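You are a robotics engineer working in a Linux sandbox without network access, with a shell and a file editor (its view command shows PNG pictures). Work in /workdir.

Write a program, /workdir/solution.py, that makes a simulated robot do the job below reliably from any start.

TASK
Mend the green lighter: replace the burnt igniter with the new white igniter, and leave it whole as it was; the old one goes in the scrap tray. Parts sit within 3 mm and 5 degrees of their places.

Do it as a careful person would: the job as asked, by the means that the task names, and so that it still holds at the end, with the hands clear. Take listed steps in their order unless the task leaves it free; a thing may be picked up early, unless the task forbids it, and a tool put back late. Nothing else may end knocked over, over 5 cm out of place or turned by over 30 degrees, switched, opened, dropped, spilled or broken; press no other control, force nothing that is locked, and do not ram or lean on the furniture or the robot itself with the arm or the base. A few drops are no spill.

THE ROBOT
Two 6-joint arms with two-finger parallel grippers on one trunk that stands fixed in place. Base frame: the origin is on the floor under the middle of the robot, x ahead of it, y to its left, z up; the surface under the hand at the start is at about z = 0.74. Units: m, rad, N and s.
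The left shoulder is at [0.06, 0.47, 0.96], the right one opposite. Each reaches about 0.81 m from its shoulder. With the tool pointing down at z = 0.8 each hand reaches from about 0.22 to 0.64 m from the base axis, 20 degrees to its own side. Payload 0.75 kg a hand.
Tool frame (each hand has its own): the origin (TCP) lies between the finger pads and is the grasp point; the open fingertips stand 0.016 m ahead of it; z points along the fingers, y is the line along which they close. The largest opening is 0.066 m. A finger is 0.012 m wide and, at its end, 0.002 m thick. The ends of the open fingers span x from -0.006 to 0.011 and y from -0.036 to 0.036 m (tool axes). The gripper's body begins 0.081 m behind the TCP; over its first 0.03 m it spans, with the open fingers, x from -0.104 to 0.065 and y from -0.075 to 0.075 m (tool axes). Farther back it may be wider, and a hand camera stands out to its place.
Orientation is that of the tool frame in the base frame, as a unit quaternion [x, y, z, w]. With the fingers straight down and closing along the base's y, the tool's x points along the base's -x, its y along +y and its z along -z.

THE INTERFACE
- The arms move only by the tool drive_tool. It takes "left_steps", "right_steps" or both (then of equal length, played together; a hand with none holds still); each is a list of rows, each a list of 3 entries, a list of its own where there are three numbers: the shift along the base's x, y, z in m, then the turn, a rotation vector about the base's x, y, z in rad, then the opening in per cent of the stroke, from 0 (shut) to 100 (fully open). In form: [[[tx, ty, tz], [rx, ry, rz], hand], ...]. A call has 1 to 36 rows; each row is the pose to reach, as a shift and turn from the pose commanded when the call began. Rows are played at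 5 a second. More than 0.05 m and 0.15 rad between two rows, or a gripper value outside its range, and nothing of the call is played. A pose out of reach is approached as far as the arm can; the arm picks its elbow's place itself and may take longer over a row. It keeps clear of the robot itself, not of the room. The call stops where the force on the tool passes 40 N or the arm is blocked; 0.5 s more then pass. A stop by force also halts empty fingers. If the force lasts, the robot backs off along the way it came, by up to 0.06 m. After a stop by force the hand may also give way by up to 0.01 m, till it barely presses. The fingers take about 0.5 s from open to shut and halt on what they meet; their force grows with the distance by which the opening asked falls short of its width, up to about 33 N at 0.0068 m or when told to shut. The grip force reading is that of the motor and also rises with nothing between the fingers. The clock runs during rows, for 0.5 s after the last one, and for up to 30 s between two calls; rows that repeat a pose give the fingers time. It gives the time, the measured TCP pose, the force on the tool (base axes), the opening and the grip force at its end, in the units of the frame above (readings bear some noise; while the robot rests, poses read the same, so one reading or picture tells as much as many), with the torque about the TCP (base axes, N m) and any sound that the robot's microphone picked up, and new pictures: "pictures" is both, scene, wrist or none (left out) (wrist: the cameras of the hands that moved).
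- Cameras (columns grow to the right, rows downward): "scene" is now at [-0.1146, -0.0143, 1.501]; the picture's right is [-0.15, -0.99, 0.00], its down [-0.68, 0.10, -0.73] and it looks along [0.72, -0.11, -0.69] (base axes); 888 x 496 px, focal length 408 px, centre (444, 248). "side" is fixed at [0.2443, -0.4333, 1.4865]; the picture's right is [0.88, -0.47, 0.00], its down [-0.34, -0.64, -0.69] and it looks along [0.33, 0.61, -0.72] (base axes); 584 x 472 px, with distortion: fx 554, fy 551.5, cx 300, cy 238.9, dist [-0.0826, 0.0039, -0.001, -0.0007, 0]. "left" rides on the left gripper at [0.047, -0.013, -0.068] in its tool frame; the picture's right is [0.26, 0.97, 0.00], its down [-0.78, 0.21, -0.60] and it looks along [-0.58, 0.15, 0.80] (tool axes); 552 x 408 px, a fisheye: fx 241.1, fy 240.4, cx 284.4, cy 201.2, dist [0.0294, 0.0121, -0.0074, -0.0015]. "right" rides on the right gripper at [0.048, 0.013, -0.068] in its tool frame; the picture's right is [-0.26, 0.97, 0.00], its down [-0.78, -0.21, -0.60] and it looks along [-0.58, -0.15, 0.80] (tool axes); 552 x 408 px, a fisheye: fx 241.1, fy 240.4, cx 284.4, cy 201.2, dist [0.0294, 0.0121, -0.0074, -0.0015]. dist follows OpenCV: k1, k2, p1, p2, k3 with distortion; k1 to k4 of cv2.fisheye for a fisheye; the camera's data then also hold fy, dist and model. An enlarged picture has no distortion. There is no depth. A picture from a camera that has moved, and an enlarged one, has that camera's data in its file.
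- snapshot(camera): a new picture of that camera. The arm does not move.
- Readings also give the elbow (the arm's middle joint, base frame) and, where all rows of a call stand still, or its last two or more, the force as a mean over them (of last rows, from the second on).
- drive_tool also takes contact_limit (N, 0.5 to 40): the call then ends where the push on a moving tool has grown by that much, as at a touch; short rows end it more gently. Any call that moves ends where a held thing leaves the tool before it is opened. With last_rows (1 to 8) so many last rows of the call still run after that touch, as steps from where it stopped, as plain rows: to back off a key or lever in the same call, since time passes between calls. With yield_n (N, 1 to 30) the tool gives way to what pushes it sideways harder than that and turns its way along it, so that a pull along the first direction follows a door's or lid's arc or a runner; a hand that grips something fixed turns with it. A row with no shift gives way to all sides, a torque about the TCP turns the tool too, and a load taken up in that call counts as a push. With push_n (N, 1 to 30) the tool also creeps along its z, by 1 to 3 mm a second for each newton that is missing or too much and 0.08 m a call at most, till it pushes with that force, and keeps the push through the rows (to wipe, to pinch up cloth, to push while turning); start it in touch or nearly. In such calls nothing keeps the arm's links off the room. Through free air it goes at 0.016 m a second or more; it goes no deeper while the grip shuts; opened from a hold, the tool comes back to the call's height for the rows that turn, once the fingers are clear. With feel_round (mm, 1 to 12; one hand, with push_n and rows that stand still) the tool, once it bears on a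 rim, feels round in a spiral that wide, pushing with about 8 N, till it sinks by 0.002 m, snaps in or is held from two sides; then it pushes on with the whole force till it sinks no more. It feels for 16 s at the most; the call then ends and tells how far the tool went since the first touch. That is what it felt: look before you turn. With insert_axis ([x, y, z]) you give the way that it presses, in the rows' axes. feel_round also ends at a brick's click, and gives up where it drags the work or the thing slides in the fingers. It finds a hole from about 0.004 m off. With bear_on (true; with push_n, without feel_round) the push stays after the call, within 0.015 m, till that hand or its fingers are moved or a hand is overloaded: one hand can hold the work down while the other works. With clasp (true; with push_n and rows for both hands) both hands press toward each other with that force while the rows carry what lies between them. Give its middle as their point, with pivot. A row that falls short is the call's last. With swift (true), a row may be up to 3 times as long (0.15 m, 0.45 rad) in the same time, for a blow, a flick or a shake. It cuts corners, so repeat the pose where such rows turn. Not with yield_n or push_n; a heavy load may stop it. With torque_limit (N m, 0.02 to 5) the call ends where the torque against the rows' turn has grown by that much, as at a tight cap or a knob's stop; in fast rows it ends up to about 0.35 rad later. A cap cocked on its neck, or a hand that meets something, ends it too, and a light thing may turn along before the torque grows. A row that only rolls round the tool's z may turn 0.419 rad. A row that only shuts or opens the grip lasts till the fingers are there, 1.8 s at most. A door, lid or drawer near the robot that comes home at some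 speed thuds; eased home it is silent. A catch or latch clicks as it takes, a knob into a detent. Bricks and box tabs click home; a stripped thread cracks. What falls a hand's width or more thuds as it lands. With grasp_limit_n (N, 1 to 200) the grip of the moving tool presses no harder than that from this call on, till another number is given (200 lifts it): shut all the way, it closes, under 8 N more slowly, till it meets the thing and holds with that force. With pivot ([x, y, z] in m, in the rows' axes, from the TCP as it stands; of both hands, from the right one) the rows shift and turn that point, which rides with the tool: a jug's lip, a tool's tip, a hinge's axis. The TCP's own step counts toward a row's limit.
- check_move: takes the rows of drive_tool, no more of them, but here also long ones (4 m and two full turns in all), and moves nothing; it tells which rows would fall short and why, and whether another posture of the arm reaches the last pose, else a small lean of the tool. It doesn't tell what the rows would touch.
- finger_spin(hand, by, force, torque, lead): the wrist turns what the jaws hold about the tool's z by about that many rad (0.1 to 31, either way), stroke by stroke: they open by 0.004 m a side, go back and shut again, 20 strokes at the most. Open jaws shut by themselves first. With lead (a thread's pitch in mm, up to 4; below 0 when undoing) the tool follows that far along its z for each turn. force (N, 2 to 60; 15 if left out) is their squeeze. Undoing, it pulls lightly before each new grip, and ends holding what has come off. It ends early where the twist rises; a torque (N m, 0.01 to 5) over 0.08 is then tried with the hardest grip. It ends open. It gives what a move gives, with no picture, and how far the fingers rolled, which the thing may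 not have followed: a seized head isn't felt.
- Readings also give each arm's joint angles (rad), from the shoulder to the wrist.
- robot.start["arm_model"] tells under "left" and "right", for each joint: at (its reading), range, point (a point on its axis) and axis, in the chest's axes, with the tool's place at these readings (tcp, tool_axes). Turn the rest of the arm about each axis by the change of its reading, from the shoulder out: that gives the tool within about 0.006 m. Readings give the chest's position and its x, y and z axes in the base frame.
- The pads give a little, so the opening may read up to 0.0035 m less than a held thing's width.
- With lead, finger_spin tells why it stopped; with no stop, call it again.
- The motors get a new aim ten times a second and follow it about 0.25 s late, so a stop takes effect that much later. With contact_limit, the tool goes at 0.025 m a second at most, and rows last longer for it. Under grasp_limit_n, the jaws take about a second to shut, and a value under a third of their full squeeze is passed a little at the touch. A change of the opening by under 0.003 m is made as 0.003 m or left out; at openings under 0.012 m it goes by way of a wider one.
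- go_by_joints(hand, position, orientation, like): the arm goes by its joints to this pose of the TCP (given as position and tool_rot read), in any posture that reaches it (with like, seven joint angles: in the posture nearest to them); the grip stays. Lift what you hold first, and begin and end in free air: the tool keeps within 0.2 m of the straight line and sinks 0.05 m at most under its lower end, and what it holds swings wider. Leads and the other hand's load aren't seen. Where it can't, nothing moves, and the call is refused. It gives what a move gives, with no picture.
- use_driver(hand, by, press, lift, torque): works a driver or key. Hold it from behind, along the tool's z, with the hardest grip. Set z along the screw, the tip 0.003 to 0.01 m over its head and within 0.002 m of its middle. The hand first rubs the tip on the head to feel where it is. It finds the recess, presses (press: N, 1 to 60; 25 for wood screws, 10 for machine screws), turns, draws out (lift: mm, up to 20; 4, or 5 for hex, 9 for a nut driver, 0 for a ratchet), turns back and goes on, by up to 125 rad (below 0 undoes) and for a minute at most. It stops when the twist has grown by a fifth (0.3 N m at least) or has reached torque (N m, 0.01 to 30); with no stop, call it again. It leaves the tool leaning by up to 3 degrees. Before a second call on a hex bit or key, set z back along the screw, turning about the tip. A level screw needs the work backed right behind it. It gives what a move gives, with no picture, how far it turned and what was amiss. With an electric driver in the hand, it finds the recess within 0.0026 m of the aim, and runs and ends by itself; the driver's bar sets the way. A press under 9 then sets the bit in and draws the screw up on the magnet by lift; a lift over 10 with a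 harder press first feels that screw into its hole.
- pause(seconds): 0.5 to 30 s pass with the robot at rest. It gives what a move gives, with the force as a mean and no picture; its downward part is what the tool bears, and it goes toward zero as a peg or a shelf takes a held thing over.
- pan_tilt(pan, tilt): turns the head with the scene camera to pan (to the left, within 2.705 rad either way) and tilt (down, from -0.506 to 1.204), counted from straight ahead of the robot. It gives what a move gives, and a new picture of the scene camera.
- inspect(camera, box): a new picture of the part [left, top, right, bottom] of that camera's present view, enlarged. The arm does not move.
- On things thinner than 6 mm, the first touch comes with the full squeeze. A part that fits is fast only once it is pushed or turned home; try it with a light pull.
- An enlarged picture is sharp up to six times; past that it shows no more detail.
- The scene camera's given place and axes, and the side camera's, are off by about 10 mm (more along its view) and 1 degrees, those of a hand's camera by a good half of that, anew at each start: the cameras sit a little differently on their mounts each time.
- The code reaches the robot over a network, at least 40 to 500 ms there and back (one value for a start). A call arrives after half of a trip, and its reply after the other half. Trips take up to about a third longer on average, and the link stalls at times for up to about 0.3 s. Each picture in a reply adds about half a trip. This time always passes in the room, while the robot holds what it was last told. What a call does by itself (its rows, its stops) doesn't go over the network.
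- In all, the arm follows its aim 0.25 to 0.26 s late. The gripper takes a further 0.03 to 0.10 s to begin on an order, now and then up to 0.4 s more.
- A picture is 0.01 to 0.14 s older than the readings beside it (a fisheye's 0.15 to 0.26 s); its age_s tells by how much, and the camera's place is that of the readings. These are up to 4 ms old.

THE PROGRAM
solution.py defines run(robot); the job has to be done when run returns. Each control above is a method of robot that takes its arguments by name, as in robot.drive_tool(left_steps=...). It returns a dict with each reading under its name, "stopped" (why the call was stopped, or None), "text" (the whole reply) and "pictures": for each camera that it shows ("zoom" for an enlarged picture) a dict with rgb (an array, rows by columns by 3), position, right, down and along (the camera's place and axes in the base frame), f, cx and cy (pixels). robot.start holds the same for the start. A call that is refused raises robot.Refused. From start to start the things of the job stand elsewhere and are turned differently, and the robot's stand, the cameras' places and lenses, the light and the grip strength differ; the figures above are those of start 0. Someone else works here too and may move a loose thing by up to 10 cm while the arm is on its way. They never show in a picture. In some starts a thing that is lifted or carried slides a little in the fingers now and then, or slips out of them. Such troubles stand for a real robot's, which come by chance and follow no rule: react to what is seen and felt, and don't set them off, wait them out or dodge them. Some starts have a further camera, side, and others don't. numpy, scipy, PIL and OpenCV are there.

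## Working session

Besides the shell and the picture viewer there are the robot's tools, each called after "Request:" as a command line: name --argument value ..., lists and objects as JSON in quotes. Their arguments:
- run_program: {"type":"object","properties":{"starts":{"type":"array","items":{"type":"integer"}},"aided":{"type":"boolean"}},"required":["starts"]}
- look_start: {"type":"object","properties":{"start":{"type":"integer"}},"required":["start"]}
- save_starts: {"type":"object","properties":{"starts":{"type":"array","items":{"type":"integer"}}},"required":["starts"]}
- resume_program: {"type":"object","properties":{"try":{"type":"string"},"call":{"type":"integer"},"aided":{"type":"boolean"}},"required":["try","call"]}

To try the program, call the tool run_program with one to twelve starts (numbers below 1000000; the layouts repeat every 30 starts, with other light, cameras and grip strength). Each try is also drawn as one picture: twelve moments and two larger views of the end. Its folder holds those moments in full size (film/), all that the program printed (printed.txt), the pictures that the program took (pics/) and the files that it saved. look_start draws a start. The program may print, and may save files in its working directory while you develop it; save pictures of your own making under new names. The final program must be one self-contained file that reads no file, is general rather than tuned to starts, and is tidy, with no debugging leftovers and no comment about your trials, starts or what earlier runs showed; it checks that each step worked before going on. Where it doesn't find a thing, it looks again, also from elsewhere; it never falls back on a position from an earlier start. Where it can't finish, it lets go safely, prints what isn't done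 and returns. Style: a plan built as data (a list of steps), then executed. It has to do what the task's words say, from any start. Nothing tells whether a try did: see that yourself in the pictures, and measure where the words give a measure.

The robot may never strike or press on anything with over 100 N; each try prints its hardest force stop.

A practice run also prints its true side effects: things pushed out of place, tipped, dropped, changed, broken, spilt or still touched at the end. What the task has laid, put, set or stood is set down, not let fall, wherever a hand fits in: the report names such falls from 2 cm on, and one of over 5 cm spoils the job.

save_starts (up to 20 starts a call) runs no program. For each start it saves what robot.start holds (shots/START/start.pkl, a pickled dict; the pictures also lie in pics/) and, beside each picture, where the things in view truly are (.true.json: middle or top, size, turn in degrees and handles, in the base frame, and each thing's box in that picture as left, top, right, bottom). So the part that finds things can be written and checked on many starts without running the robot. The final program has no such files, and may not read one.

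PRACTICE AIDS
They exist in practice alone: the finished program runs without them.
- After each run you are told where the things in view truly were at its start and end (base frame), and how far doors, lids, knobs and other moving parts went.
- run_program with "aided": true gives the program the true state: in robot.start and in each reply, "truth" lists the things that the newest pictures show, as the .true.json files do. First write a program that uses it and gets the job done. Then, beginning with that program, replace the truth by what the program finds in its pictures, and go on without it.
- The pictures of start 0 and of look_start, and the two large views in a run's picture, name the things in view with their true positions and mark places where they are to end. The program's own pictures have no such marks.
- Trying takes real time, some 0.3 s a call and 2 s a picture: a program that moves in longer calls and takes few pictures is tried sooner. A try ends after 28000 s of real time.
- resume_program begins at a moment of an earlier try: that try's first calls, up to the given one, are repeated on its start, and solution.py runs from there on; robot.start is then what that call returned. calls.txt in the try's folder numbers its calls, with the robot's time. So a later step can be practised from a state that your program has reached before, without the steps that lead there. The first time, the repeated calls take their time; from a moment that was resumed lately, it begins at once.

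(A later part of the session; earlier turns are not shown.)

```bash
cd /workdir && cat src/c_shapes.py src/e_est.py; cat dev/mk.sh; cat dev/h.py
```

```text
# ---------------------------------------------------------------- the things' shapes
# In mm. The lighter's y points to its tail, its x to the trigger's side, and z is counted from the
# surface that it lies on; the cover and the trigger share its frame when they are in place.

def box(x, y, middle=0.0):
    return [(a, b + middle) for a, b in ((-x, -y), (x, -y), (x, y), (-x, y), (-x, -y))]


TABLE_Z, BOARD_Z, TRAY_FLOOR = 0.740, 0.751, 4 * MM
SEAM, HEIGHT, BARREL_X, BARREL_TOP = 13.0, 26.0, -6.8, 18.0
COLLAR_ON, COLLAR_OFF, BARREL_TIP = -30.0, -122.0, -150.0
OUTLINE = [(2.8, -17.3), (6.1, -14.3), (11.3, -11.4), (16.5, -8.3), (21.5, -3.1), (25.1, 4.2), (26.8, 14.0),
           (27.0, 24.0), (26.3, 34.0), (25.2, 44.0), (22.3, 64.0), (19.4, 84.0), (17.0, 104.0),
           (14.8, 124.0), (12.9, 133.8), (10.3, 140.6), (5.6, 144.7), (-2.0, 146.5), (-8.0, 146.8),
           (-15.0, 146.0), (-21.4, 143.5), (-25.0, 137.2), (-26.5, 128.0), (-26.9, 104.0), (-26.5, 84.0),
           (-25.8, 64.0), (-24.8, 44.0), (-23.5, 24.0), (-21.6, 4.1), (-20.0, -5.8), (-17.5, -18.3)]
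RIM = [(0.08, 20.0), (0.14, 22.0), (0.42, 23.5), (0.95, 24.7), (1.85, 25.5), (3.0, 26.0)]
OCTAGON = [(7, 1), (0, 8), (0, 18), (7, 25)]
ROD = [(5 - 5 * np.cos(a), SEAM + 5 * np.sin(a)) for a in np.linspace(-1.5, 1.5, 21)]

BOARD = [Edges.straight("cool", box(128, 318), [(0, 0)], 5.0)]
TRAY = [Edges.straight("light", box(36, 41), [(0, 5)], 2.0), Edges.straight("dark", box(43, 48), [(0, 21)], 2.0)]
COVER = [Edges.curved("green", OUTLINE, RIM, 2.0)]
SHELL = [Edges.curved("green", OUTLINE, [(0, SEAM - 1), (0, SEAM)], 2.0)]
BARREL = [Edges.straight("cool", [(BARREL_X + 5 * s, y) for y in (-104, -48)[::s]], ROD, 2.0).fainter()
          for s in (1, -1)]
COLLAR = [Edges.straight("dark", [(12 * s, y) for y in (-8, 12)[::s]], OCTAGON, 1.0) for s in (1, -1)] + [
    Edges.straight("dark", [(x * s, 13 * s) for x in xs], [(0, 7), (0, top)], 0.4)
    for s, wide, top in ((1, 11, 21), (-1, 9.5, 19)) for xs in ((wide, 5.5), (-5.5, -wide))]
TRIGGER = [Edges.straight("red", [(1.4, 41.6), (-12.9, 41.6), (-12.9, 2.1), (-6.85, 2.1), (-6.85, 19.2), (-1.2, 23.0),
                                  (4.9, 24.2), (12.55, 22.9), (17.9, 19.85), (17.9, 41.6), (10.5, 41.6), (10.5, 48.6),
                                  (1.4, 48.6), (1.4, 41.6)], [(0, 21)], 1.0)]
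PLUNGER = Edges.straight("dark", [(-3.6, -12), (-3.6, -20.4), (3.6, -20.4), (3.6, -12)], [(0, 2.6), (0, 9.4)], 1.0)
NEW = [Edges.straight("gleam", [(5.5, 9.5), (5.5, 20.35), (-5.5, 20.35), (-5.5, 9.5)], [(0, 11.7)], 0.8),
       Edges.straight("light", [(-5.9, 5), (-5.9, -11), (5.9, -11), (5.9, 5)], [(0, 11.7)], 1.0),
       Edges.straight("brass", [(-5.5, 9), (5.5, 9)], [(0, 11.7)], 0.8).fainter(), PLUNGER]
NEW_FROM_AFAR = [Edges.straight("brass", box(5.5, 5.7, 14.7), [(0, 1), (0, 11.7)], 0.8),
                 Edges.straight("dark", box(5.5, 5.7, 14.7), [(0, 1), (0, 11.7)], 1.6),
                 Edges.straight("light", box(5.9, 10, -1), [(0, 11.7)], 1.6),
                 Edges.straight("dark", box(3.6, 4.5, -16), [(0, 2.6), (0, 9.4)], 0.8)]
BURNT = [Edges.straight("dark", [(5.9, -11), (5.9, 20.5), (-5.9, 20.5), (-5.9, -11)], [(0, 0.5), (0, 11.5)], 1.0),
         Edges.straight("dark", [(-5.7, 8.8), (5.7, 8.8)], [(0, 11.7)], 0.8), PLUNGER.fainter()]

# The fingers, in the frame of their tips, and the hand cameras' usual poses in that frame; in m.
TIP, STROKE = at(2.5, 0, 16), 0.066
MOUNT = {"left": Pose((0.0450, -0.0126, -0.0836), rot([-0.5434, -0.4182, 1.2640])),
         "right": Pose((0.0451, 0.0126, -0.0835), rot([-0.4478, -0.5826, 1.7592]))}


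def finger_section(width, side, up, bulge=0.0):
    """The four corners of one finger's cross-section, `up` metres from its tip."""
    inner, outer = width / 2 + 0.09 * up, width / 2 + 0.00156 + 0.451 * up + bulge
    front, back = 0.005 + 0.2 * up, -0.005 - 0.328 * up
    return np.array([[front, side * outer, -up], [front, side * inner, -up],
                     [back, side * inner, -up], [back, side * outer, -up]])


def finger_edges(width):
    points, along = [], []
    for side in (-1, 1):
        end, root = finger_section(width, side, 0.0), finger_section(width, side, 0.03)
        for a, b in ((root[0], end[0]), (end[1], end[2]), (end[2], root[2])):
            n = int(np.linalg.norm(b - a) / 0.0012)
            points += [a + (b - a) * (i + 0.5) / n for i in range(1, n - 1)]
            along += [side * unit(b - a)] * (n - 2)
    return Edges("dark", np.array(points)[:, None], np.array(along))

# ---------------------------------------------------------------- where things are

def robust_fit(A, y, weight, information, pull, scale):
    """Least squares with a prior, giving little weight to residuals beyond `scale`."""
    x = np.zeros(A.shape[1])
    for s in (scale, scale / 2, scale / 4, scale / 8):
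        w = weight / (1 + ((A @ x - y) / max(s, 0.5)) ** 2) ** 2
        total = A.T @ (A * w[:, None]) + information
        x = np.linalg.solve(total, A.T @ (w * y) + pull)
    return x, total


def find_mount(picture, hand, width):
    """The hand camera's pose in the fingertips' frame, from the fingers' outline; None if they aren't found."""
    edges, nominal = finger_edges(width), MOUNT[hand]
    points, picture.pose = edges.rings[::3, 0], nominal
    normal = unit(picture.project(points + 1e-4 * edges.along[::3]) - picture.project(points))[:, ::-1] * [-1, 1]
    light = np.log(cv2.GaussianBlur(picture.rgb.sum(2), (0, 0), 1.2) + 60)
    span = np.arange(-14, 15) * MM
    shifts = np.stack(np.meshgrid(span, span, span[::2]), -1).reshape(-1, 3) @ nominal.R.T
    uv = picture.project(points - shifts[:, None])
    score = np.clip(sample(light, uv + 2 * normal) - sample(light, uv - 2 * normal), -0.4, 0.4).mean(1)
    picture.pose = nominal.shifted(shifts[score.argmax()])
    information = np.diag(1 / np.array([0.02] * 3 + [0.05] * 3) ** 2)
    for reach in (4, 3, 2, 2):
        X, slope, off, found = picture.measure(edges, Pose(), reach)
        A = -np.c_[slope, np.cross(X - picture.pose.p, slope)]
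        x, _ = robust_fit(A, off, found, information, information @ picture.pose.twist_to(nominal), reach)
        picture.pose = picture.pose.nudged(x)
    return picture.pose if np.mean(found & (np.abs(off) < 0.6)) > 0.6 else None


class Part:
    """A thing whose pose is tracked: in the room, or relative to the hand or the part that bears it.

    `foot` is the height of its underside in its own frame, `seat` its place in the lighter,
    and `from_afar` its shape for the head's camera, where that differs. A `fallen` part may lie askew.
    """

    def __init__(self, name, shape, grip=None, foot=0.0, seat=None, from_afar=None):
        self.name, self.shape, self.grip, self.foot, self.seat = name, shape, grip, foot * MM, seat
        self.from_afar, self.frame, self.bearer, self.fallen = from_afar, None, None, False

    @property
    def pose(self):
        return self.bearer.pose @ self.frame if self.bearer else self.frame

    @property
    def held(self):
        return isinstance(self.bearer, Arm)

    @property
    def body(self):
        return self.pose(points_of(self.shape))

    @property
    def middle(self):
        """The middle of its plain outline, in its own frame."""
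        points = points_of([edges for edges in self.shape if not edges.faint])
        return (points.min(0) + points.max(0)) / 2

    def attach(self, bearer, pose):
        self.frame, self.bearer = bearer.pose.inv() @ pose, bearer


class Tracker:
    """One Kalman filter over the errors of the arms' readings and the parts' poses."""
    ARM_ERROR = np.array([0.012, 0.012, 0.015, 0.04, 0.04, 0.04, 0.002, 0.002, 0.002])
    ARM_DRIFT = np.array([0.001, 0.002, 0.002, 0.004, 0.004, 0.004, 0.001, 0.001, 0.001])

    def __init__(self, arms, parts):
        self.arms, self.parts = arms, parts
        self.slots = {arm: slice(9 * i, 9 * i + 9) for i, arm in enumerate(arms)}
        self.slots.update({part: slice(18 + 6 * i, 24 + 6 * i) for i, part in enumerate(parts)})
        self.cov = np.diag(np.r_[self.ARM_ERROR, self.ARM_ERROR, np.full(6 * len(parts), 0.01)] ** 2)
        self.seen_from = {arm: arm.q.copy() for arm in arms}

    def _reset(self, part, spread):
        slot = self.slots[part]
        self.cov[slot], self.cov[:, slot] = 0, 0
        self.cov[slot, slot] = np.diag(np.square(spread))

    def lay(self, part, pose, floor, shift=0.003, turn=0.03):
        """The part lies on a floor at this height, within about `shift` and `turn` of the pose."""
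        part.frame, part.bearer = Pose.flat(*pose.p[:2], floor - part.foot, pose.yaw), None
        self._reset(part, [shift, shift, *((0.005, 0.1, 0.15) if part.fallen else (2e-4, 1e-3, 2e-3)), turn])

    def hold(self, part, arm):
        """The part moves with the hand from now on."""
        part.attach(arm, part.pose)
        part.fallen = False
        self._reset(part, [0.001] * 3 + [0.02] * 3)

    def loosen(self, part, shift):
        """The part may have moved by about this much: on its floor, or mostly along the pads that hold it."""
        normal, play, twist = (part.bearer.pose.R[:, 1], 0.3, 0.5) if part.held else (UP, 0.0, 2.0)
        across = np.outer(normal, normal)
        along = np.eye(3) - across
        turn = twist * shift / np.ptp(points_of(part.shape), axis=0).max()
        slot = self.slots[part]
        self.cov[slot, slot] += block_diag((along + play ** 2 * across) * shift ** 2,
                                           (across + play ** 2 * along) * turn ** 2)

    def _rows(self, points, slope, camera, part):
        """How each measured edge offset depends on the filter's state."""
        A = np.zeros((len(points), len(self.cov)))
        A[:, self.slots[part]] = np.c_[slope, np.cross(points - part.pose.p, slope)]
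        for arm, sign in [(camera, -1)] + [(part.bearer, 1)] * part.held:
            tcp, J = arm.chain.forward(arm.q + arm.error[:6])
            A[:, self.slots[arm]] += sign * np.c_[np.c_[slope, np.cross(points - tcp.p, slope)] @ J, slope]
        return A

    def _apply(self, x):
        for part in self.parts:
            twist = x[self.slots[part]].reshape(2, 3)
            if part.held:
                part.frame = part.frame.nudged((twist @ part.bearer.pose.R).ravel())
            elif part.frame and not part.bearer:
                part.frame = part.frame.nudged(twist.ravel())
        for arm in self.arms:
            arm.error = arm.error + x[self.slots[arm]]

    def fit(self, camera, picture, part, reach, least):
        """Fits the part to a picture of this arm's camera, seeking its edges within `reach` pixels.

        Says whether the share `least` of the edges in view was found in a likely pose; if not, nothing is changed.
        """
        for arm in self.arms:
            moved = min(np.abs(arm.q - self.seen_from[arm]).max(), 1.0)
            self.cov[self.slots[arm], self.slots[arm]] += np.diag(self.ARM_DRIFT ** 2) * (0.01 + moved)
            self.seen_from[arm] = arm.q.copy()
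        errors, frames = [arm.error for arm in self.arms], [other.frame for other in self.parts]
        information, change = np.linalg.inv(self.cov), np.zeros(len(self.cov))
        for r in [r for r in (48, 34, 24, 16, 11, 8, 6, 4, 3) if r <= reach] + [2, 2]:
            picture.pose = camera.pose @ camera.mount
            measured = [picture.measure(edges, part.pose, r) for edges in part.shape]
            points, slope, off, found = map(np.concatenate, zip(*measured))
            A = self._rows(points, slope, camera, part)
            x, total = robust_fit(A, off, found * 1.0, information, -information @ change, r)
            self._apply(x)
            change += x
        plain = np.repeat([not edges.faint for edges in part.shape], [len(m[0]) for m in measured])
        good = np.sum(plain & found & (np.abs(A @ x - off) < 1.0))
        self.quality = good / max(1, plain.sum()), good, change @ information @ change
        if good >= max(12, least * plain.sum()) and change @ information @ change < 80:
            self.cov = np.linalg.inv(total)
            return True
        for arm, error in zip(self.arms, errors):
            arm.error = error
        for other, frame in zip(self.parts, frames):
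            other.frame = frame
        return False
#!/bin/bash
# usage: mk.sh ['python lines']
cd /workdir; cat src/[a-f]_*.py dev/h.py > solution.py; for f in "$@"; do echo "$f" >> solution.py; done; python3 -m py_compile solution.py


# ------------- dev harness
import pickle, os, time, io
np.set_printoptions(linewidth=200,formatter=dict(float=lambda x:'%.1f'%x,int=lambda x:'%d'%x))
def fmt(p): return '%s%s'%(np.round(p.p*1e3,1),np.round(np.degrees(rotvec(p.R)),1))
LOG=open('log.txt','w'); LOOKS=[]; NC=[0]; TRUTH={}; RAW=[]
def log(*a): print('',file=LOG); print(*a,file=LOG,flush=True,end='')
_call=Link.call
def call(s,c,**k):
    NC[0]+=1
    class Spy:
        Refused=s.robot.Refused
        def __getattr__(_,n):
            def f(**kk):
                r=getattr(robot,n)(**kk); s.last=r; return r
            return f
    robot=s.robot; s.robot=Spy(); s.last=None
    try: return _call(s,c,**k)
    finally:
        s.robot=robot; r=s.last
        if r:
            for t in r.get('truth',[]):
                if 'centre' in t: TRUTH[t['name']]=t
            extra=[l[:150] for l in r['text'].splitlines() if not l.startswith(('stops so','left','right','chest','head','time','truth','pict'))]
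            if c=='drive_tool':
                a=s.arms['right_steps' in k]; h=a.hand
                print('\n  #%d t%.0f %s n%d tip%s F%s w%.1f %s'%(NC[0],r['time_s'],h[0].upper(),len(k[h+'_steps']),np.round(a.pose.p*1e3,1),np.round(r[h+'_contact_force']).astype(int),a.width*1e3,' '.join(extra)),end='',file=LOG)
            elif c=='snapshot': s.pos=list(r['pictures'][k['camera']]['position']); s.n=NC[0]
Link.call=call
_play=Arm.play
def play(s,*a,**k):
    _play(s,*a,**k); print(' e%s'%np.round((s.command-s.q)*1e3).astype(int),file=LOG,end='')
Arm.play=play
_move=Arm.move
def move(s,goal,opening=None,free=True):
    _move(s,goal,opening,free); print(' miss',np.round(goal.twist_to(s.pose)*[1e3,1e3,1e3,57.3,57.3,57.3],1),'' if free else 'touch',file=LOG,end='')
Arm.move=move
_fit=Tracker.fit
def fit(s,a,pic,part,reach,least):
    rel=a.pose.inv()@part.pose; t0=a.pose; ok=_fit(s,a,pic,part,reach,least); d=(a.pose@rel).twist_to(part.pose)*[1e3,1e3,1e3,57.3,57.3,57.3]
    log('    fit[%d] #%d %s %s%s r%d %s %.2f n%d chi%.0f d%s tipd%s'%(len(LOOKS),a.link.n,a.hand[0].upper(),part.name,'(held)'*part.held,reach,'ok' if ok else 'NO',*s.quality,np.round(d,1),np.round((a.pose.p-t0.p)*1e3,1)),fmt(part.pose) if ok and part.name!='board' else '')
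    c=a.pose@a.mount
    LOOKS.append(dict(hand=a.hand,position=a.link.pos,n=a.link.n,cam=(c.p,c.R),clear=np.packbits(pic.clear),part=part.name,pose=(part.pose.p,part.pose.R),shape=[(e.channel,e.rings,e.along,e.faint) for e in part.shape],truth=dict(TRUTH)))
    return ok
Tracker.fit=fit
_seek=Job.seek
def seek(s,pic,part,c,r,h=0.0):
    p=_seek(s,pic,part,c,r,h); log('    seek %s %.2f'%(part.name,s.score),fmt(p) if p else None); return p
Job.seek=seek
_mount=find_mount
def find_mount(p,h,w):
    m=_mount(p,h,w); log('    mount',h,m and fmt(MOUNT[h].inv()@m)); return m
_lift=Job.lift; _let=Job.let_go
def note(s):
    if hasattr(s,'miss'): log('   SEAT',s.miss[0]*1e3,fmt(s.miss[1])); del s.miss; truth()
def lift(s,a): note(s); _lift(s,a)
def let_go(s,a,o): note(s); _let(s,a,o)
Job.lift=lift; Job.let_go=let_go
def truth():
    log('   TRUTH',*['%s %s y%.0f t%.0f |'%(n[:9],np.round(np.array(t['centre'])*1e3).astype(int),t['yaw'],t['tilt']) for n,t in TRUTH.items() if 'gas l' not in n])
class Pk(pickle.Pickler):
    def persistent_id(s,o):
        for n in ('Pose','Part','Arm','Link','Job','Tracker','Chain','Edges','Grip'):
            if o is globals()[n]: return n
class Up(pickle.Unpickler):
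    def persistent_load(s,n): return globals()[n]
def save(job,name):
    l=job.link; keep=l.robot,l.reply,l.last; l.robot=l.reply=l.last=None
    Pk(open(name,'wb')).dump((job,NC[0])); l.robot,l.reply,l.last=keep
def load(robot,name):
    job,NC[0]=Up(open('/workdir/runs/'+name,'rb')).load(); job.link.robot=robot; job.link.reply=robot.start; return job
RESUME=None; LAST=99; PATCH=lambda job:None
def run(robot):
    job,first=(load(robot,'%s/state%d.pkl'%RESUME),RESUME[1]) if RESUME else (Job(robot),0)
    PATCH(job); job.link.last=None; t0=time.process_time(); marks=[]
    try:
        for number,(title,skill,*arguments) in enumerate(PLAN):
            if number<first: continue
            save(job,'state%d.pkl'%number); marks.append('%d@%d'%(number,NC[0]))
            if number>LAST: break
            job.link.sounds.clear(); CARRY[:]=0,number
            for _ in range(ATTEMPTS):
                log('=== %d %s (call %d)'%(number,title,NC[0]))
                trouble=attempt(skill,job,*arguments); truth()
                if hasattr(job,'off'): log('   off',fmt(job.off)); del job.off
                if hasattr(job,'force'): log('   force',job.force); marks.append('f%d'%job.force); del job.force
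                if not trouble: break
                print('TROUBLE',number,'call',NC[0],trouble[:160]); log('!!! TROUBLE',trouble)
                for _ in range(3):
                    t=attempt(job.regroup)
                    if not t: break
                    print('  regroup:',t[:100]); log('!!! regroup',t)
            else:
                attempt(job.withdraw); print('NOT DONE',number); break
        else: print('MENDED')
    finally:
        pickle.dump(LOOKS,open('looks.pkl','wb')); print(*marks,'cpu %.0f'%(time.process_time()-t0))
# slips on purpose: SLIP={step:(nth carry in that step, how)}; how = 'drop'
SLIP={}; CARRY=[0,None]
_carry=Job.carry
def carry(s,arm,pose,free=True):
    CARRY[0]+=1; k=(CARRY[1],CARRY[0])
    if k in SLIP:
        part=s.load(arm); start=part.pose; t=SLIP.pop(k); log('### SLIP',part.name,t)
        arm.move(start.nudged(start.twist_to(pose)*t)@part.frame.inv(),free=free); w=arm.width
        arm.play([arm.command],min(STROKE,w+0.008),rest=2); arm.play([arm.command],0.0,rest=4); truth()
        raise Trouble('dropped on purpose')
    return _carry(s,arm,pose,free)
Job.carry=carry
def shove(job,hand,name,dx,dy,yaw=0):
    """test: lay a part elsewhere without the program knowing"""
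    arm,part=job.alone(hand),getattr(job,name); before=part.pose
    if name=='collar':
        job.locate(arm,job.lighter); job.locate(arm,part); job.take(arm,part); job.tracker.hold(part,arm); job.slide_collar([-140,-160,-180]); job.lift(arm)
    else: job.pick(arm,part)
    goal=Pose.flat(before.p[0]+dx*MM,before.p[1]+dy*MM,0,np.radians(yaw)); job.set_down(arm,goal); job.lay(part,before); truth()
def once(name,fn):
    """test: replace a Job method for its first call"""
    orig=getattr(Job,name)
    def f(s,*a):
        setattr(Job,name,orig); return fn(s,orig,*a)
    setattr(Job,name,f)
def pickrun(robot,cands):
    """choose the saved state whose try matches this start"""
    for run,step in cands:
        job,_=Up(open('/workdir/runs/%s/state%d.pkl'%(run,step),'rb')).load()
        q=np.array(robot.start['right_joint angles'])[Chain.JOINTS]; l=np.array(robot.start['left_joint angles'])[Chain.JOINTS]
        yield np.abs(job.right.q-q).sum()+np.abs(job.left.q-l).sum(),(run,step)
_run=run
def run(robot):
    global RESUME
    if isinstance(RESUME,list): RESUME=min(pickrun(robot,RESUME))[1]; print('resumed',RESUME)
    _run(robot)
```

```bash
cd /workdir && for s in 47 62 63; do echo "== $s"; cat runs/076_start$s/printed.txt; grep -n -B14 -A14 'TROUBLE right\|TROUBLE a move' runs/076_start$s/log.txt | cut -c1-230 | head -44; done
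```

```text
== 47
TROUBLE 3 call 126 a move was stopped: stopped in row 2 (right hand): the held thing left the tool; the commanded pose is now the measured one
MENDED
0@0 1@12 2@39 f12 3@84 f10 4@138 5@163 6@191 7@233 8@274 9@313 f12 10@361 f16 11@419 12@446 cpu 20
161-  #115 t150 R n2 tip[352.3 -93.5 758.6] F[-2 -1 19] w5.0  e[-13 55 9 76 -3 -101]
162-  #116 t152 L n2 tip[362.3 -29.2 759.2] F[1 1 -9] w49.8  e[-4 -44 -3 42 -36 -40]
163-  #117 t153 R n2 tip[352.3 -94.1 757.9] F[2 0 21] w5.0  e[-11 60 10 71 -3 -89]
164-  #118 t154 L n2 tip[362.6 -29.2 759.4] F[3 -4 -14] w49.8  e[-5 -49 -6 45 -34 -40]
165-  #119 t155 R n2 tip[352.4 -94.1 757.9] F[-2 -2 24] w5.0  e[-12 69 11 71 2 -96]
166-  #120 t156 L n2 tip[362.8 -29.4 759.5] F[-5 6 -15] w49.8  e[-5 -55 -6 47 -33 -40]
167-  #121 t158 R n2 tip[352.5 -94.2 757.9] F[4 2 28] w5.0  e[-11 77 12 66 1 -87]
168-  #122 t159 L n2 tip[368.2 -36.6 774.1] F[-1 2 -6] w49.8 heard: pop e[-4 -47 13 47 -40 -41]
169-  #123 t160 L n2 tip[364.5 -30.7 787.2] F[7 -10 -6] w49.8  e[-7 -49 29 42 -30 -37] miss [2.5 -2.7 -2.1 -0.0 -0.2 0.0] 
170-  #124 t161 R n2 tip[351.8 -94.9 758.0] F[4 4 2] w6.7  e[-15 10 0 75 3 -92]
171-  #125 t163 R n5 tip[351.8 -94.9 758.0] F[3 4 2] w6.7  e[-15 10 0 75 4 -92]
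172-  #126 t164 R n2 tip[351.0 -96.0 769.8] F[-1 -1 1] w5.0 stopped in row 2 (right hand): the held thing left the tool; the commanded pose is now the measured one
173-   TRUTH white ign [485 284 757] y-90 t0 | red trigg [365 -21 753] y-93 t0 | green cas [365 10 792] y-92 t3 | nose coll [352 -113 752] y-5 t90 | scrap tra [485 -135 762] y-90 t0 | green lig [361 -46 749] y-93 t0 |
174-   force 10
175:!!! TROUBLE a move was stopped: stopped in row 2 (right hand): the held thing left the tool; the commanded pose is now the measured one
176-  #127 t166 R n5 tip[351.7 -95.4 770.1] F[3 3 1] w16.8  e[0 0 -1 -6 5 4]
177-  #128 t167 R n2 tip[349.9 -90.5 777.0] F[2 1 -8] w16.8  e[1 -30 -2 12 4 -15] miss [-1.9 4.9 -5.1 1.3 0.3 1.0] touch
178-  #129 t169 R n2 tip[349.2 -90.7 786.1] F[4 3 -9] w17.1  e[2 -34 -1 4 7 -9] miss [-2.5 4.8 -6.9 1.4 0.6 0.9] 
179-  #130 t171 L n5 tip[370.6 66.1 798.4] F[7 -8 -4] w49.8  e[-1 -25 11 -2 -13 1] miss [2.5 -3.0 9.7 -2.1 -0.8 0.3] 
180-  #131 t173 L n6 tip[371.8 166.1 796.8] F[6 -6 -6] w49.8  e[-1 -7 9 -5 -16 -2] miss [1.3 -1.3 7.4 -0.6 -0.5 0.3] 
181-  #132 t174 L n3 tip[364.9 172.6 754.1] F[1 -1 3] w49.8  e[-3 35 -11 -3 -4 -9] miss [-5.5 5.1 -4.3 0.7 0.5 0.5] 
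182-  #133 t175 L n2 tip[369.3 166.6 749.6] F[-6 4 5] w49.8  e[-2 35 -24 -14 -9 0] miss [-1.1 -0.8 0.2 -0.2 0.1 0.0] 
183-  #134 t176 L n2 tip[372.0 164.7 745.0] F[-6 6 11] w49.8  e[-3 36 -17 -19 -10 8] miss [1.6 -2.7 2.1 -0.5 -0.3 -0.3] touch
184-  #135 t178 L n5 tip[371.8 165.2 743.2] F[-6 6 8] w65.5  e[-4 31 -14 -6 -11 -3]
185-  #136 t180 L n2 tip[372.4 163.8 755.9] F[3 -3 -6] w65.8  e[-6 -7 -8 -16 -2 4] miss [0.6 -1.3 0.7 -0.1 -0.3 -0.2] touch
186-  #137 t181 L n3 tip[375.1 162.1 795.9] F[-1 1 -6] w65.8  e[-5 -9 -7 -1 -10 -9] miss [3.3 -3.1 2.9 -0.0 -0.4 -0.4] 
187-=== 3 pry the cover off (call 137)
188-  #138 t184 R n11 tip[334.0 -300.4 909.3] F[6 3 -3] w16.8  e[-3 -12 10 -13 0 -2] miss [4.0 -0.4 9.3 1.3 -1.1 -0.7] 
189-   TRUTH white ign [485 284 757] y-90 t0 | red trigg [365 -21 753] y-93 t0 | green cas [368 204 746] y-90 t0 | nose coll [352 -113 752] y-5 t90 | scrap tra [485 -135 762] y-90 t0 | green lig [361 -46 749] y-93 t0 |
== 62
TROUBLE 1 call 27 a move was stopped: stopped in row 3 (left hand): the held thing left the tool; the commanded pose is now the measured one
TROUBLE 3 call 141 a move was stopped: stopped in row 2 (right hand): the held thing left the tool; the commanded pose is now the measured one
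MENDED
0@0 1@12 2@56 f12 3@113 f6 4@154 5@178 6@206 7@235 8@282 9@315 f14 10@368 f10 11@421 12@448 cpu 20
32-    fit[8] #18 L lighter r4 ok 0.99 n183 chi0 d[0.1 0.0 -0.3 0.0 0.0 -0.0] tipd[0.0 -0.0 0.2] [571.9 147.7 750.9][-0.0 -0.0 -0.7]
33-    fit[9] #18 L board r6 ok 1.00 n89 chi0 d[0.2 0.1 0.0 0.0 -0.1 0.0] tipd[-0.2 -0.1 -0.1] 
34-  #19 t40 L n2 tip[570.0 200.0 771.7] F[5 -1 3] w66.0  e[-11 15 -12 27 0 -28] miss [-1.8 0.4 0.8 0.1 0.1 0.3] 
35-  #20 t42 L n2 tip[570.5 200.9 759.7] F[-14 4 2] w66.0  e[-9 8 -17 28 -10 -28] miss [-1.2 1.2 -2.2 0.1 0.5 0.0] 
36-  #21 t43 L n2 tip[573.0 200.2 758.2] F[5 -2 3] w66.0  e[-3 14 -12 23 5 -24] miss [1.3 0.5 0.3 -0.2 -0.4 0.3] 
37-    fit[10] #22 L lighter r4 ok 0.99 n174 chi0 d[0.1 0.0 0.1 0.0 -0.0 0.1] tipd[-0.0 0.0 -0.1] [571.7 147.7 750.9][-0.0 -0.0 -0.6]
38-    fit[11] #22 L board r6 ok 0.96 n46 chi0 d[0.0 0.0 -0.0 -0.0 -0.0 0.0] tipd[-0.0 -0.0 0.0] 
39-  #23 t46 L n5 tip[572.6 200.1 757.7] F[-5 2 4] w49.1  e[-4 13 -12 26 5 -24]
40-    fit[12] #24 L lighter(held) r4 ok 0.96 n154 chi0 d[0.5 -0.0 0.0 -0.0 0.1 -0.2] tipd[0.0 0.0 0.0] [572.2 147.6 751.0][-0.0 0.1 -0.8]
41-    fit[13] #24 L board r6 ok 0.86 n44 chi0 d[-0.1 0.0 -0.1 0.0 0.0 0.0] tipd[0.1 -0.0 0.1] 
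42-  #25 t48 L n2 tip[571.9 200.5 758.0] F[8 -2 -7] w48.9  e[-3 -35 -11 23 1 -22] miss [-0.7 0.4 -3.7 0.0 0.3 0.0] touch
43-  #26 t49 L n2 tip[571.0 200.8 763.6] F[2 0 -8] w48.9  e[-3 -39 -12 24 1 -18] miss [-1.6 0.7 -6.1 0.1 0.4 -0.2] touch
44-  #27 t51 L n3 tip[573.4 199.5 791.2] F[-4 0 -1] w0.0 stopped in row 3 (left hand): the held thing left the tool; the commanded pose is now the measured one
45-   TRUTH white ign [485 285 757] y-90 t0 | green cas [571 203 771] y-94 t0 | nose coll [558 117 764] y84 t90 | scrap tra [485 -135 762] y-90 t0 | green lig [567 147 760] y-94 t0 | red trigg [571 172 764] y-94 t0 |
46:!!! TROUBLE a move was stopped: stopped in row 3 (left hand): the held thing left the tool; the commanded pose is now the measured one
47-  #28 t53 L n5 tip[573.5 199.6 791.3] F[-2 1 0] w12.0  e[0 0 1 2 0 0]
48-  #29 t55 L n2 tip[579.2 194.5 808.7] F[-4 0 -6] w12.0  e[0 -36 10 7 -4 -9] miss [5.7 -5.1 5.3 -1.2 -0.9 -0.5] touch
49-  #30 t56 L n2 tip[578.5 193.1 816.6] F[13 -4 -4] w12.0  e[0 -35 17 -1 0 -1] miss [5.0 -6.6 5.3 -1.6 -0.9 -0.7] 
50-=== 1 lay the lighter where both hands reach it (call 30)
51-  #31 t58 L n4 tip[575.8 249.8 867.1] F[16 -4 -1] w66.0  e[0 -32 19 -8 -6 1] miss [1.8 3.5 3.1 -0.4 -0.0 0.3] 
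52-    fit[14] #32 L board r11 ok 1.00 n142 chi1 d[0.5 -0.7 0.4 -0.1 -0.1 -0.0] tipd[-0.4 0.5 -0.3] 
53-    seek lighter 0.97 [567.9 149.0 751.0][0.0 0.0 -3.7]
54-    fit[15] #32 L lighter r4 ok 1.00 n184 chi0 d[-0.4 -0.6 -0.1 0.2 -2.6 -0.5] tipd[0.1 0.2 -0.0] [567.7 148.7 750.9][0.3 -2.6 -4.1]
55-  #33 t61 L n5 tip[567.4 201.2 807.2] F[-14 5 1] w66.0  e[4 11 -1 -1 -11 -1] miss [-3.1 0.7 -1.1 0.4 0.4 -0.2] 
56-    fit[16] #34 L lighter r4 ok 0.99 n183 chi1 d[-0.8 0.6 -0.3 -0.1 1.9 0.0] tipd[0.2 -0.1 0.2] [567.2 149.1 750.9][0.1 -0.7 -4.1]
57-    fit[17] #34 L board r6 ok 1.00 n127 chi1 d[-0.3 0.5 0.0 0.1 0.0 0.0] tipd[0.4 -0.5 -0.1] 
58-  #35 t63 L n2 tip[568.7 201.5 783.1] F[-15 4 2] w66.0  e[-1 18 -16 -1 -2 2] miss [-1.8 1.0 -0.9 0.2 -0.1 0.0] 
59-    fit[18] #36 L lighter r4 ok 0.99 n183 chi0 d[-0.2 -0.3 -0.2 0.1 0.7 0.0] tipd[0.1 0.0 0.1] [567.3 148.4 750.8][0.1 0.0 -4.1]
60-    fit[19] #36 L board r6 ok 1.00 n82 chi0 d[0.0 0.0 0.0 -0.0 0.0 0.0] tipd[-0.0 -0.0 -0.0] 
--
186-  #131 t190 R n2 tip[352.5 -85.2 768.3] F[2 1 4] w4.9  e[-7 9 -5 3 10 -7] miss [0.8 -0.4 0.3 0.0 -0.2 -0.2] 
187-  #132 t192 R n2 tip[351.1 -86.4 763.3] F[-4 -4 5] w4.9  e[-6 8 -14 6 3 -6] miss [-0.6 -1.6 -0.7 -0.2 0.1 0.1] 
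188-    fit[67] #133 R lighter r4 ok 1.00 n40 chi0 d[-0.2 -0.6 0.1 -0.0 -0.0 0.0] tipd[0.1 0.1 -0.1] [359.8 -41.6 740.0][0.0 -0.0 -1.9]
189-    fit[68] #133 R board r6 ok 1.00 n21 chi1 d[-0.6 -0.1 -0.2 -0.0 -0.0 0.0] tipd[0.4 0.1 0.2] 
190-  #134 t194 R n2 tip[352.8 -85.5 759.6] F[-2 -4 6] w5.2  e[-5 12 -13 -1 6 1] miss [1.2 0.7 2.2 0.3 -0.2 0.0] touch
191-  #135 t195 R n2 tip[353.3 -85.8 758.6] F[2 1 14] w5.2  e[-2 29 3 -10 7 5]
192-  #136 t196 R n2 tip[353.3 -86.1 758.2] F[1 2 15] w5.5  e[-2 34 4 -10 8 0]
193-  #137 t198 L n2 tip[364.0 -21.7 760.1] F[-5 5 -11] w49.4  e[-2 -33 -10 31 -9 -19]
194-  #138 t199 R n2 tip[353.3 -86.6 757.2] F[-1 0 18] w5.5 heard: pop e[-2 40 5 -7 9 -8]
195-  #139 t200 L n2 tip[367.6 -26.8 771.3] F[3 -4 -4] w49.4  e[-1 -25 -4 26 -6 -20]
196-  #140 t202 L n2 tip[363.7 -20.8 790.9] F[7 -10 -6] w49.4  e[-1 -23 7 15 3 0] miss [0.3 -0.4 0.5 -0.3 -0.1 -0.3] 
197-  #141 t204 R n2 tip[354.7 -87.7 759.0] F[-3 -2 0] w6.0 stopped in row 2 (right hand): the held thing left the tool; the commanded pose is now the measured one
198-   TRUTH white ign [485 285 757] y-90 t0 | green cas [365 13 793] y-92 t3 | nose coll [354 -163 752] y-178 t90 | scrap tra [485 -135 762] y-90 t0 | green lig [364 -44 749] y-91 t1 | red trigg [367 -19 754] y-91 t1 |
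199-   force 6
== 63
TROUBLE 3 call 111 a move was stopped: stopped in row 5 (right hand): the held thing left the tool; the commanded pose is now the measured one
MENDED
0@0 1@12 2@39 f10 3@82 f6 4@123 5@151 6@178 7@207 8@240 9@280 f10 10@327 f14 11@384 12@415 cpu 19
144-  #101 t116 R n2 tip[360.8 -87.2 764.8] F[-3 -4 3] w5.0  e[-15 32 -16 73 -3 -87] miss [0.4 0.3 0.7 0.2 -0.2 -0.3] 
145-    fit[51] #102 R lighter r4 ok 1.00 n38 chi0 d[0.4 -0.2 0.3 0.0 -0.0 0.4] tipd[0.0 -0.0 -0.3] [368.4 -43.8 740.0][-0.0 -0.0 -0.7]
146-    fit[52] #102 R board r6 ok 1.00 n17 chi0 d[-0.2 0.0 -0.1 -0.0 -0.0 0.0] tipd[0.1 0.0 0.0] 
147-  #103 t117 R n2 tip[361.9 -86.6 760.1] F[-4 -4 4] w5.0  e[-14 33 -15 70 -7 -78] miss [1.1 0.5 1.6 0.3 -0.3 0.2] touch
148-  #104 t118 R n2 tip[362.2 -86.7 759.1] F[6 5 12] w4.8  e[-11 51 6 62 -2 -78]
149-  #105 t119 R n2 tip[362.3 -86.9 758.6] F[2 2 15] w5.0  e[-11 57 4 59 3 -76]
150-  #106 t120 L n2 tip[370.4 -22.7 759.6] F[-5 5 -12] w49.7  e[-9 -47 -6 42 -23 -45]
151-  #107 t121 R n2 tip[362.2 -87.6 757.5] F[3 1 20] w4.8 heard: pop e[-10 63 6 60 3 -81]
152-  #108 t122 L n2 tip[373.2 -25.3 766.7] F[-3 3 -6] w49.7  e[-7 -45 2 42 -29 -44]
153-  #109 t123 L n2 tip[372.4 -23.3 790.9] F[8 -10 -6] w49.7  e[-4 -40 16 39 -18 -34] miss [2.4 -1.6 0.7 -0.3 -0.4 -0.1] 
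154-  #110 t124 R n2 tip[361.3 -89.2 757.5] F[2 3 2] w5.8  e[-10 13 -5 71 -4 -78]
155-  #111 t126 R n5 tip[361.4 -89.2 757.7] F[1 1 1] w5.6 stopped in row 5 (right hand): the held thing left the tool; the commanded pose is now the measured one
156-   TRUTH white ign [485 285 757] y-90 t0 | red trigg [368 -18 755] y-91 t2 | green cas [367 11 794] y-91 t2 | nose coll [355 -162 752] y88 t92 | scrap tra [485 -135 762] y-90 t0 | green lig [364 -44 750] y-91 t2 |
157-   force 6
158:!!! TROUBLE a move was stopped: stopped in row 5 (right hand): the held thing left the tool; the commanded pose is now the measured one
159-  #112 t128 R n5 tip[361.5 -89.1 757.8] F[0 0 1] w17.6  e[0 0 0 -2 0 2]
160-  #113 t129 R n2 tip[358.9 -84.2 765.7] F[2 3 -6] w17.6  e[0 -24 0 5 2 -10] miss [-2.6 4.9 -4.1 1.4 0.3 0.9] touch
161-  #114 t130 R n3 tip[365.1 -85.1 790.6] F[-1 -1 -5] w17.6  e[-3 -25 -7 -2 3 1] miss [3.6 4.0 -2.4 1.9 0.1 0.6] 
162-  #115 t132 L n5 tip[378.4 68.3 803.2] F[8 -8 -4] w49.6  e[-1 -20 14 6 -17 -11] miss [6.6 -4.2 12.6 -2.1 -0.7 0.5] 
163-  #116 t134 L n6 tip[370.8 165.7 794.1] F[7 -5 -5] w49.6  e[-5 -8 7 -6 -9 -3] miss [-0.4 -2.0 3.9 -0.6 -0.6 0.1] 
164-  #117 t135 L n3 tip[367.8 168.6 755.2] F[-3 0 3] w49.5  e[-8 25 -9 -3 -10 -10] miss [-3.4 0.9 -4.0 0.4 0.6 -0.0] 
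165-  #118 t136 L n2 tip[371.9 166.8 750.8] F[-2 1 3] w49.5  e[-8 26 -8 -7 -5 -6] miss [0.7 -1.0 0.6 -0.1 -0.3 0.1] 
166-  #119 t137 L n2 tip[371.5 168.4 745.9] F[-3 1 5] w49.5  e[-8 32 -8 7 -9 -17] miss [0.3 0.6 2.1 0.2 -0.2 -0.1] touch
167-  #120 t139 L n5 tip[371.6 169.1 745.2] F[-1 1 1] w65.5  e[-7 31 -7 14 -9 -21]
168-  #121 t140 L n2 tip[372.0 171.9 757.3] F[6 -5 -6] w65.5  e[-1 -7 2 -10 -7 6] miss [0.5 2.8 0.1 0.1 -0.1 -0.1] touch
169-  #122 t141 L n3 tip[373.2 171.2 793.4] F[-2 2 -6] w65.5  e[4 -9 -3 3 -13 -8] miss [1.6 2.1 0.4 0.3 0.0 -0.1] 
170-=== 3 pry the cover off (call 122)
171-  #123 t144 R n11 tip[332.5 -297.9 906.6] F[8 3 -2] w17.6  e[3 -15 15 -18 -7 6] miss [2.5 2.1 6.6 1.1 -0.5 -0.2] 
172-   TRUTH white ign [485 285 757] y-90 t0 | red trigg [367 -18 753] y-91 t0 | green cas [365 203 746] y-92 t0 | nose coll [355 -162 752] y-2 t90 | scrap tra [485 -135 762] y-90 t0 | green lig [364 -44 749] y-91 t0 |
```

```bash
cd /workdir && cat runs/076_start61/printed.txt; grep -n -B26 -A10 'TROUBLE the collar' runs/076_start61/log.txt | cut -c1-230; cat dev/ov.py
```

```text
TROUBLE 10 call 377 the collar isn't where it should be
MENDED
0@0 1@12 2@38 f18 3@109 f8 4@142 5@155 6@182 7@223 8@260 9@306 f10 10@350 f16 11@454 12@481 cpu 21
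518-    fit[191] #360 L board r6 ok 0.93 n56 chi0 d[0.1 -0.1 0.1 0.0 -0.0 -0.1] tipd[0.0 -0.0 0.0] 
519-  #361 t515 L n2 tip[362.0 6.0 772.1] F[2 -2 4] w65.9  e[-3 9 -1 39 -12 -35] miss [-0.6 1.1 -0.9 -0.2 -0.1 -0.2] 
520-    fit[192] #362 L lighter r4 ok 0.99 n183 chi0 d[0.4 0.2 0.0 0.0 0.0 -0.0] tipd[-0.1 0.0 -0.0] [358.7 -46.7 740.0][0.0 0.0 -5.3]
521-    fit[193] #362 L board r6 ok 1.00 n47 chi1 d[0.3 -0.1 0.1 0.0 -0.0 -0.0] tipd[-0.3 -0.0 -0.0] 
522-  #363 t516 L n2 tip[361.8 6.7 760.0] F[-7 8 3] w65.9  e[-3 11 -13 48 -21 -46] miss [-0.9 1.6 0.0 0.4 0.1 0.0] 
523-  #364 t518 L n2 tip[363.6 3.6 752.4] F[-4 4 3] w65.9  e[-4 11 -12 41 -11 -40] miss [0.9 -1.5 1.4 -0.4 -0.3 0.1] 
524-  #365 t519 L n2 tip[363.7 5.9 745.9] F[-7 6 4] w65.9  e[-6 8 -11 37 -10 -37] miss [1.0 0.8 -1.1 -0.1 0.1 0.2] 
525-    fit[194] #366 L lighter r4 ok 0.99 n168 chi1 d[0.1 -0.2 -0.4 0.0 0.0 0.1] tipd[0.0 -0.1 0.4] [358.7 -47.0 740.0][0.0 0.0 -5.2]
526-    fit[195] #366 L board r6 ok 1.00 n34 chi0 d[0.0 0.1 -0.0 -0.0 0.0 0.0] tipd[-0.1 0.0 -0.0] 
527-  #367 t522 L n5 tip[364.4 6.3 746.3] F[-6 9 3] w48.8  e[-6 7 -8 46 -13 -40]
528-  #368 t525 R n11 tip[346.0 -93.1 791.6] F[-5 -6 3] w65.9  e[-9 34 -22 67 -12 -71] miss [-2.6 -11.8 -13.4 -2.1 0.9 0.0] 
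529-    fit[196] #369 R lighter r4 ok 1.00 n62 chi1 d[0.4 1.0 -0.3 0.0 0.0 -0.9] tipd[-0.2 -0.3 0.3] [358.7 -46.4 740.0][0.0 -0.0 -6.0]
530-    fit[197] #369 R board r6 ok 1.00 n21 chi0 d[-0.7 0.3 -0.2 -0.1 -0.0 0.1] tipd[0.3 0.1 -0.0] 
531-  #370 t528 R n4 tip[344.6 -152.4 804.4] F[5 6 -5] w41.0  e[-17 5 4 91 -8 -104] miss [4.2 2.7 6.4 0.2 -0.8 -0.4] 
532-    fit[198] #371 R collar r4 ok 1.00 n86 chi0 d[0.0 0.1 -0.2 -0.0 0.0 1.3] tipd[0.0 -0.0 0.2] [340.5 -155.0 740.0][0.0 0.0 1.1]
533-    fit[199] #371 R board r6 ok 1.00 n43 chi1 d[0.4 -0.5 0.7 -0.1 -0.2 0.0] tipd[-0.3 0.6 -0.2] 
534-  #372 t530 R n3 tip[340.4 -157.6 769.9] F[0 0 3] w41.0  e[-11 34 6 103 -17 -116] miss [0.4 -3.2 -4.0 -0.6 0.5 -0.3] 
535-    fit[200] #373 R collar r4 ok 0.94 n81 chi0 d[0.2 -0.3 -0.3 -0.0 0.0 -0.3] tipd[-0.0 0.1 0.3] [340.2 -154.5 740.0][-0.0 0.0 0.8]
536-    fit[201] #373 R board r6 ok 1.00 n26 chi1 d[0.3 -0.1 0.5 0.0 -0.1 0.0] tipd[-0.4 0.2 -0.2] 
537-  #374 t532 R n2 tip[341.1 -153.3 760.5] F[2 1 4] w41.0  e[-9 33 7 99 -9 -110] miss [1.3 1.0 -0.5 0.1 -0.4 0.0] 
538-  #375 t533 R n2 tip[340.7 -154.8 752.6] F[2 2 4] w41.0  e[-12 37 3 99 -7 -118] miss [0.9 -0.4 0.7 0.0 -0.1 -0.5] 
539-  #376 t534 R n2 tip[342.2 -154.8 747.7] F[-4 -4 4] w41.0  e[-12 34 -7 108 -3 -126] miss [2.4 -0.4 -0.2 -0.2 -0.3 -0.4] 
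540-    fit[202] #377 R collar r4 NO 0.64 n53 chi0 d[0.0 0.0 0.0 -0.0 0.0 -0.0] tipd[0.0 0.0 0.0] 
541-    fit[203] #377 R collar r11 NO 0.51 n44 chi1 d[0.0 0.0 0.0 -0.0 0.0 -0.0] tipd[0.0 0.0 0.0] 
542-    fit[204] #377 R collar r24 NO 0.51 n44 chi0 d[0.0 0.0 0.0 -0.0 0.0 -0.0] tipd[0.0 0.0 0.0] 
543-   TRUTH white ign [373 18 755] y-96 t0 | red trigg [365 -20 753] y-95 t0 | green cas [366 10 760] y-96 t0 | nose coll [342 -154 752] y1 t90 | scrap tra [485 -135 762] y-90 t0 | green lig [360 -45 749] y-96 t0 | gas tank [362 
544:!!! TROUBLE the collar isn't where it should be
545-  #378 t537 R n5 tip[343.3 -154.2 747.8] F[-4 -4 3] w52.6  e[-12 33 -5 108 -1 -126]
546-  #379 t538 R n2 tip[347.3 -151.0 760.6] F[-1 -2 -5] w52.6  e[-16 -9 8 114 2 -131] miss [4.0 3.1 0.8 -0.0 -0.6 -0.1] touch
547-  #380 t540 R n3 tip[345.3 -150.8 793.8] F[5 4 -6] w52.6  e[-10 -10 13 76 -5 -82] miss [2.0 3.3 0.8 0.8 -0.2 0.5] 
548-  #381 t543 L n5 tip[365.4 6.0 746.2] F[-1 2 -1] w60.8  e[-7 3 0 51 -17 -45]
549-  #382 t544 L n2 tip[364.7 6.9 757.6] F[1 -2 -6] w60.8  e[-7 -36 1 42 -18 -48] miss [-0.7 1.0 -0.7 0.4 0.5 0.4] touch
550-  #383 t546 L n3 tip[365.5 4.5 793.4] F[0 1 -6] w60.8  e[-8 -38 -5 35 -13 -37] miss [0.2 -1.5 0.4 -0.1 0.1 0.1] 
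551-=== 10 push the collar home (call 383)
552-  #384 t550 L n16 tip[333.6 335.2 909.3] F[9 -4 -4] w60.8  e[-18 -13 12 27 -6 -40] miss [3.6 -4.8 9.3 -0.7 -2.0 -0.3] 
553-  #385 t552 R n7 tip[359.7 -14.6 846.2] F[-7 -9 0] w65.9  e[-11 17 -6 53 -9 -57] miss [-6.4 2.3 -6.8 0.0 1.1 1.1] 
554-    fit[205] #386 R board r11 ok 0.93 n43 chi1 d[-1.4 -0.9 -1.1 -0.1 0.2 0.1] tipd[0.9 0.9 0.1] 
"""python3 dev/ov.py run cols scale fit-idx...   (overlay of logged fits -> /tmp/m.png)"""
import sys,glob,json,pickle
for f in sorted(glob.glob('/workdir/src/[a-f]_*.py')): exec(open(f).read())
np.set_printoptions(precision=4, suppress=True, linewidth=170)
def load(run):
    dd=glob.glob('/workdir/runs/%s*'%run)[0]; L=pickle.load(open(dd+'/looks.pkl','rb')); J=[(f,json.load(open(f))) for f in sorted(glob.glob(dd+'/pics/*[t].json'))]; k=0
    for l in L:
        for j in range(k,len(J)):
            if J[j][0].endswith(l['hand']+'.json') and np.allclose(J[j][1]['position'],l['position'],atol=1e-6): l['file']=J[j][0].replace('.json','.png'); l['data']=J[j][1]; k=j; break
    return L
def pic(l):
    p=Picture(dict(l['data'],rgb=cv2.imread(l['file'])[:,:,::-1])); p.pose=Pose(*l['cam']); p.clear=np.unpackbits(l['clear'])[:p.clear.size].reshape(p.clear.shape); return p
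def shape(l): return [Edges(*e) for e in l['shape']]
def draw(p,sets,s=2,crop=True):
    im=cv2.resize(p.rgb.astype(np.uint8),None,fx=s,fy=s,interpolation=cv2.INTER_CUBIC); U=[]
    for shape,pose in sets:
        for e in shape:
            X,sl,off,f=p.measure(e,pose,2); U+=list(p.project(X))
            for u,o,ff in zip(p.project(X),off,f): cv2.circle(im,tuple(np.round(((u+0.5)*s-0.5)*8).astype(int).tolist()),8,(255,255,0) if ff and abs(o)<1 else (255,0,255),-1,cv2.LINE_AA,3)
    if crop and U:
        a=(np.maximum(np.min(U,0)-40,0)*s).astype(int); b=((np.max(U,0)+40)*s).astype(int); im=im[a[1]:b[1],a[0]:b[0]]
    return np.ascontiguousarray(im)
def top(p,pose,x0,x1,y0,y1,z,res):
    X,Y=np.meshgrid(np.arange(x1,x0,-res),np.arange(y1,y0,-res),indexing='ij')
    uv=p.project(pose(np.stack([X,Y,np.full_like(X,z,dtype=float)],-1)*MM)).astype(np.float32)
    im=cv2.remap(p.rgb,uv[...,0],uv[...,1],cv2.INTER_CUBIC).clip(0,255).astype(np.uint8)
    for y in range(int(np.ceil(y0/10))*10,int(y1)+1,10): c=int((y1-y)/res); cv2.line(im,(c,0),(c,10),(255,255,0),1); cv2.putText(im,str(y),(c+2,22),0,0.4,(255,255,0),1)
    for x in range(int(np.ceil(x0/5))*5,int(x1)+1,5): r=int((x1-x)/res); cv2.line(im,(0,r),(10,r),(255,255,0),1); cv2.putText(im,str(x),(12,r+4),0,0.4,(255,255,0),1)
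    return im
def sheet(ims,cols,out='/tmp/m.png'):
    h=max(i.shape[0] for i in ims); w=max(i.shape[1] for i in ims); ims=[np.pad(i,((0,h-i.shape[0]),(0,w-i.shape[1]),(0,0))) for i in ims]
    while len(ims)%cols: ims.append(ims[0]*0)
    cv2.imwrite(out,np.vstack([np.hstack(ims[i:i+cols]) for i in range(0,len(ims),cols)])[:,:,::-1])
if __name__=='__main__' and len(sys.argv)>4:
    L=load(sys.argv[1]); ims=[]
    for i in sys.argv[4:]:
        l=L[int(i.rstrip('f'))]; im=draw(pic(l),[(shape(l),Pose(*l['pose']))],float(sys.argv[3]),not i.endswith('f')); cv2.putText(im,i,(4,14),0,0.5,(0,255,255),1); ims.append(im)
    sheet(ims,int(sys.argv[2]))
```

```bash
cd /workdir && python3 dev/ov.py 076_start61 2 3 200 202 && grep -h 'R collar r4' runs/076_start*/log.txt runs/075_start*/log.txt | awk '{print $6,$7}' | sort | uniq -c | sort -k2,3 | head -30
```

```text
      1 NO 0.60
      1 NO 0.64
      1 ok 0.76
      1 ok 0.77
      2 ok 0.80
      1 ok 0.81
      1 ok 0.83
      1 ok 0.84
      2 ok 0.86
      1 ok 0.88
      1 ok 0.90
      1 ok 0.91
      3 ok 0.92
      2 ok 0.93
      4 ok 0.94
      2 ok 0.95
      2 ok 0.97
      2 ok 0.98
      4 ok 0.99
     11 ok 1.00
```

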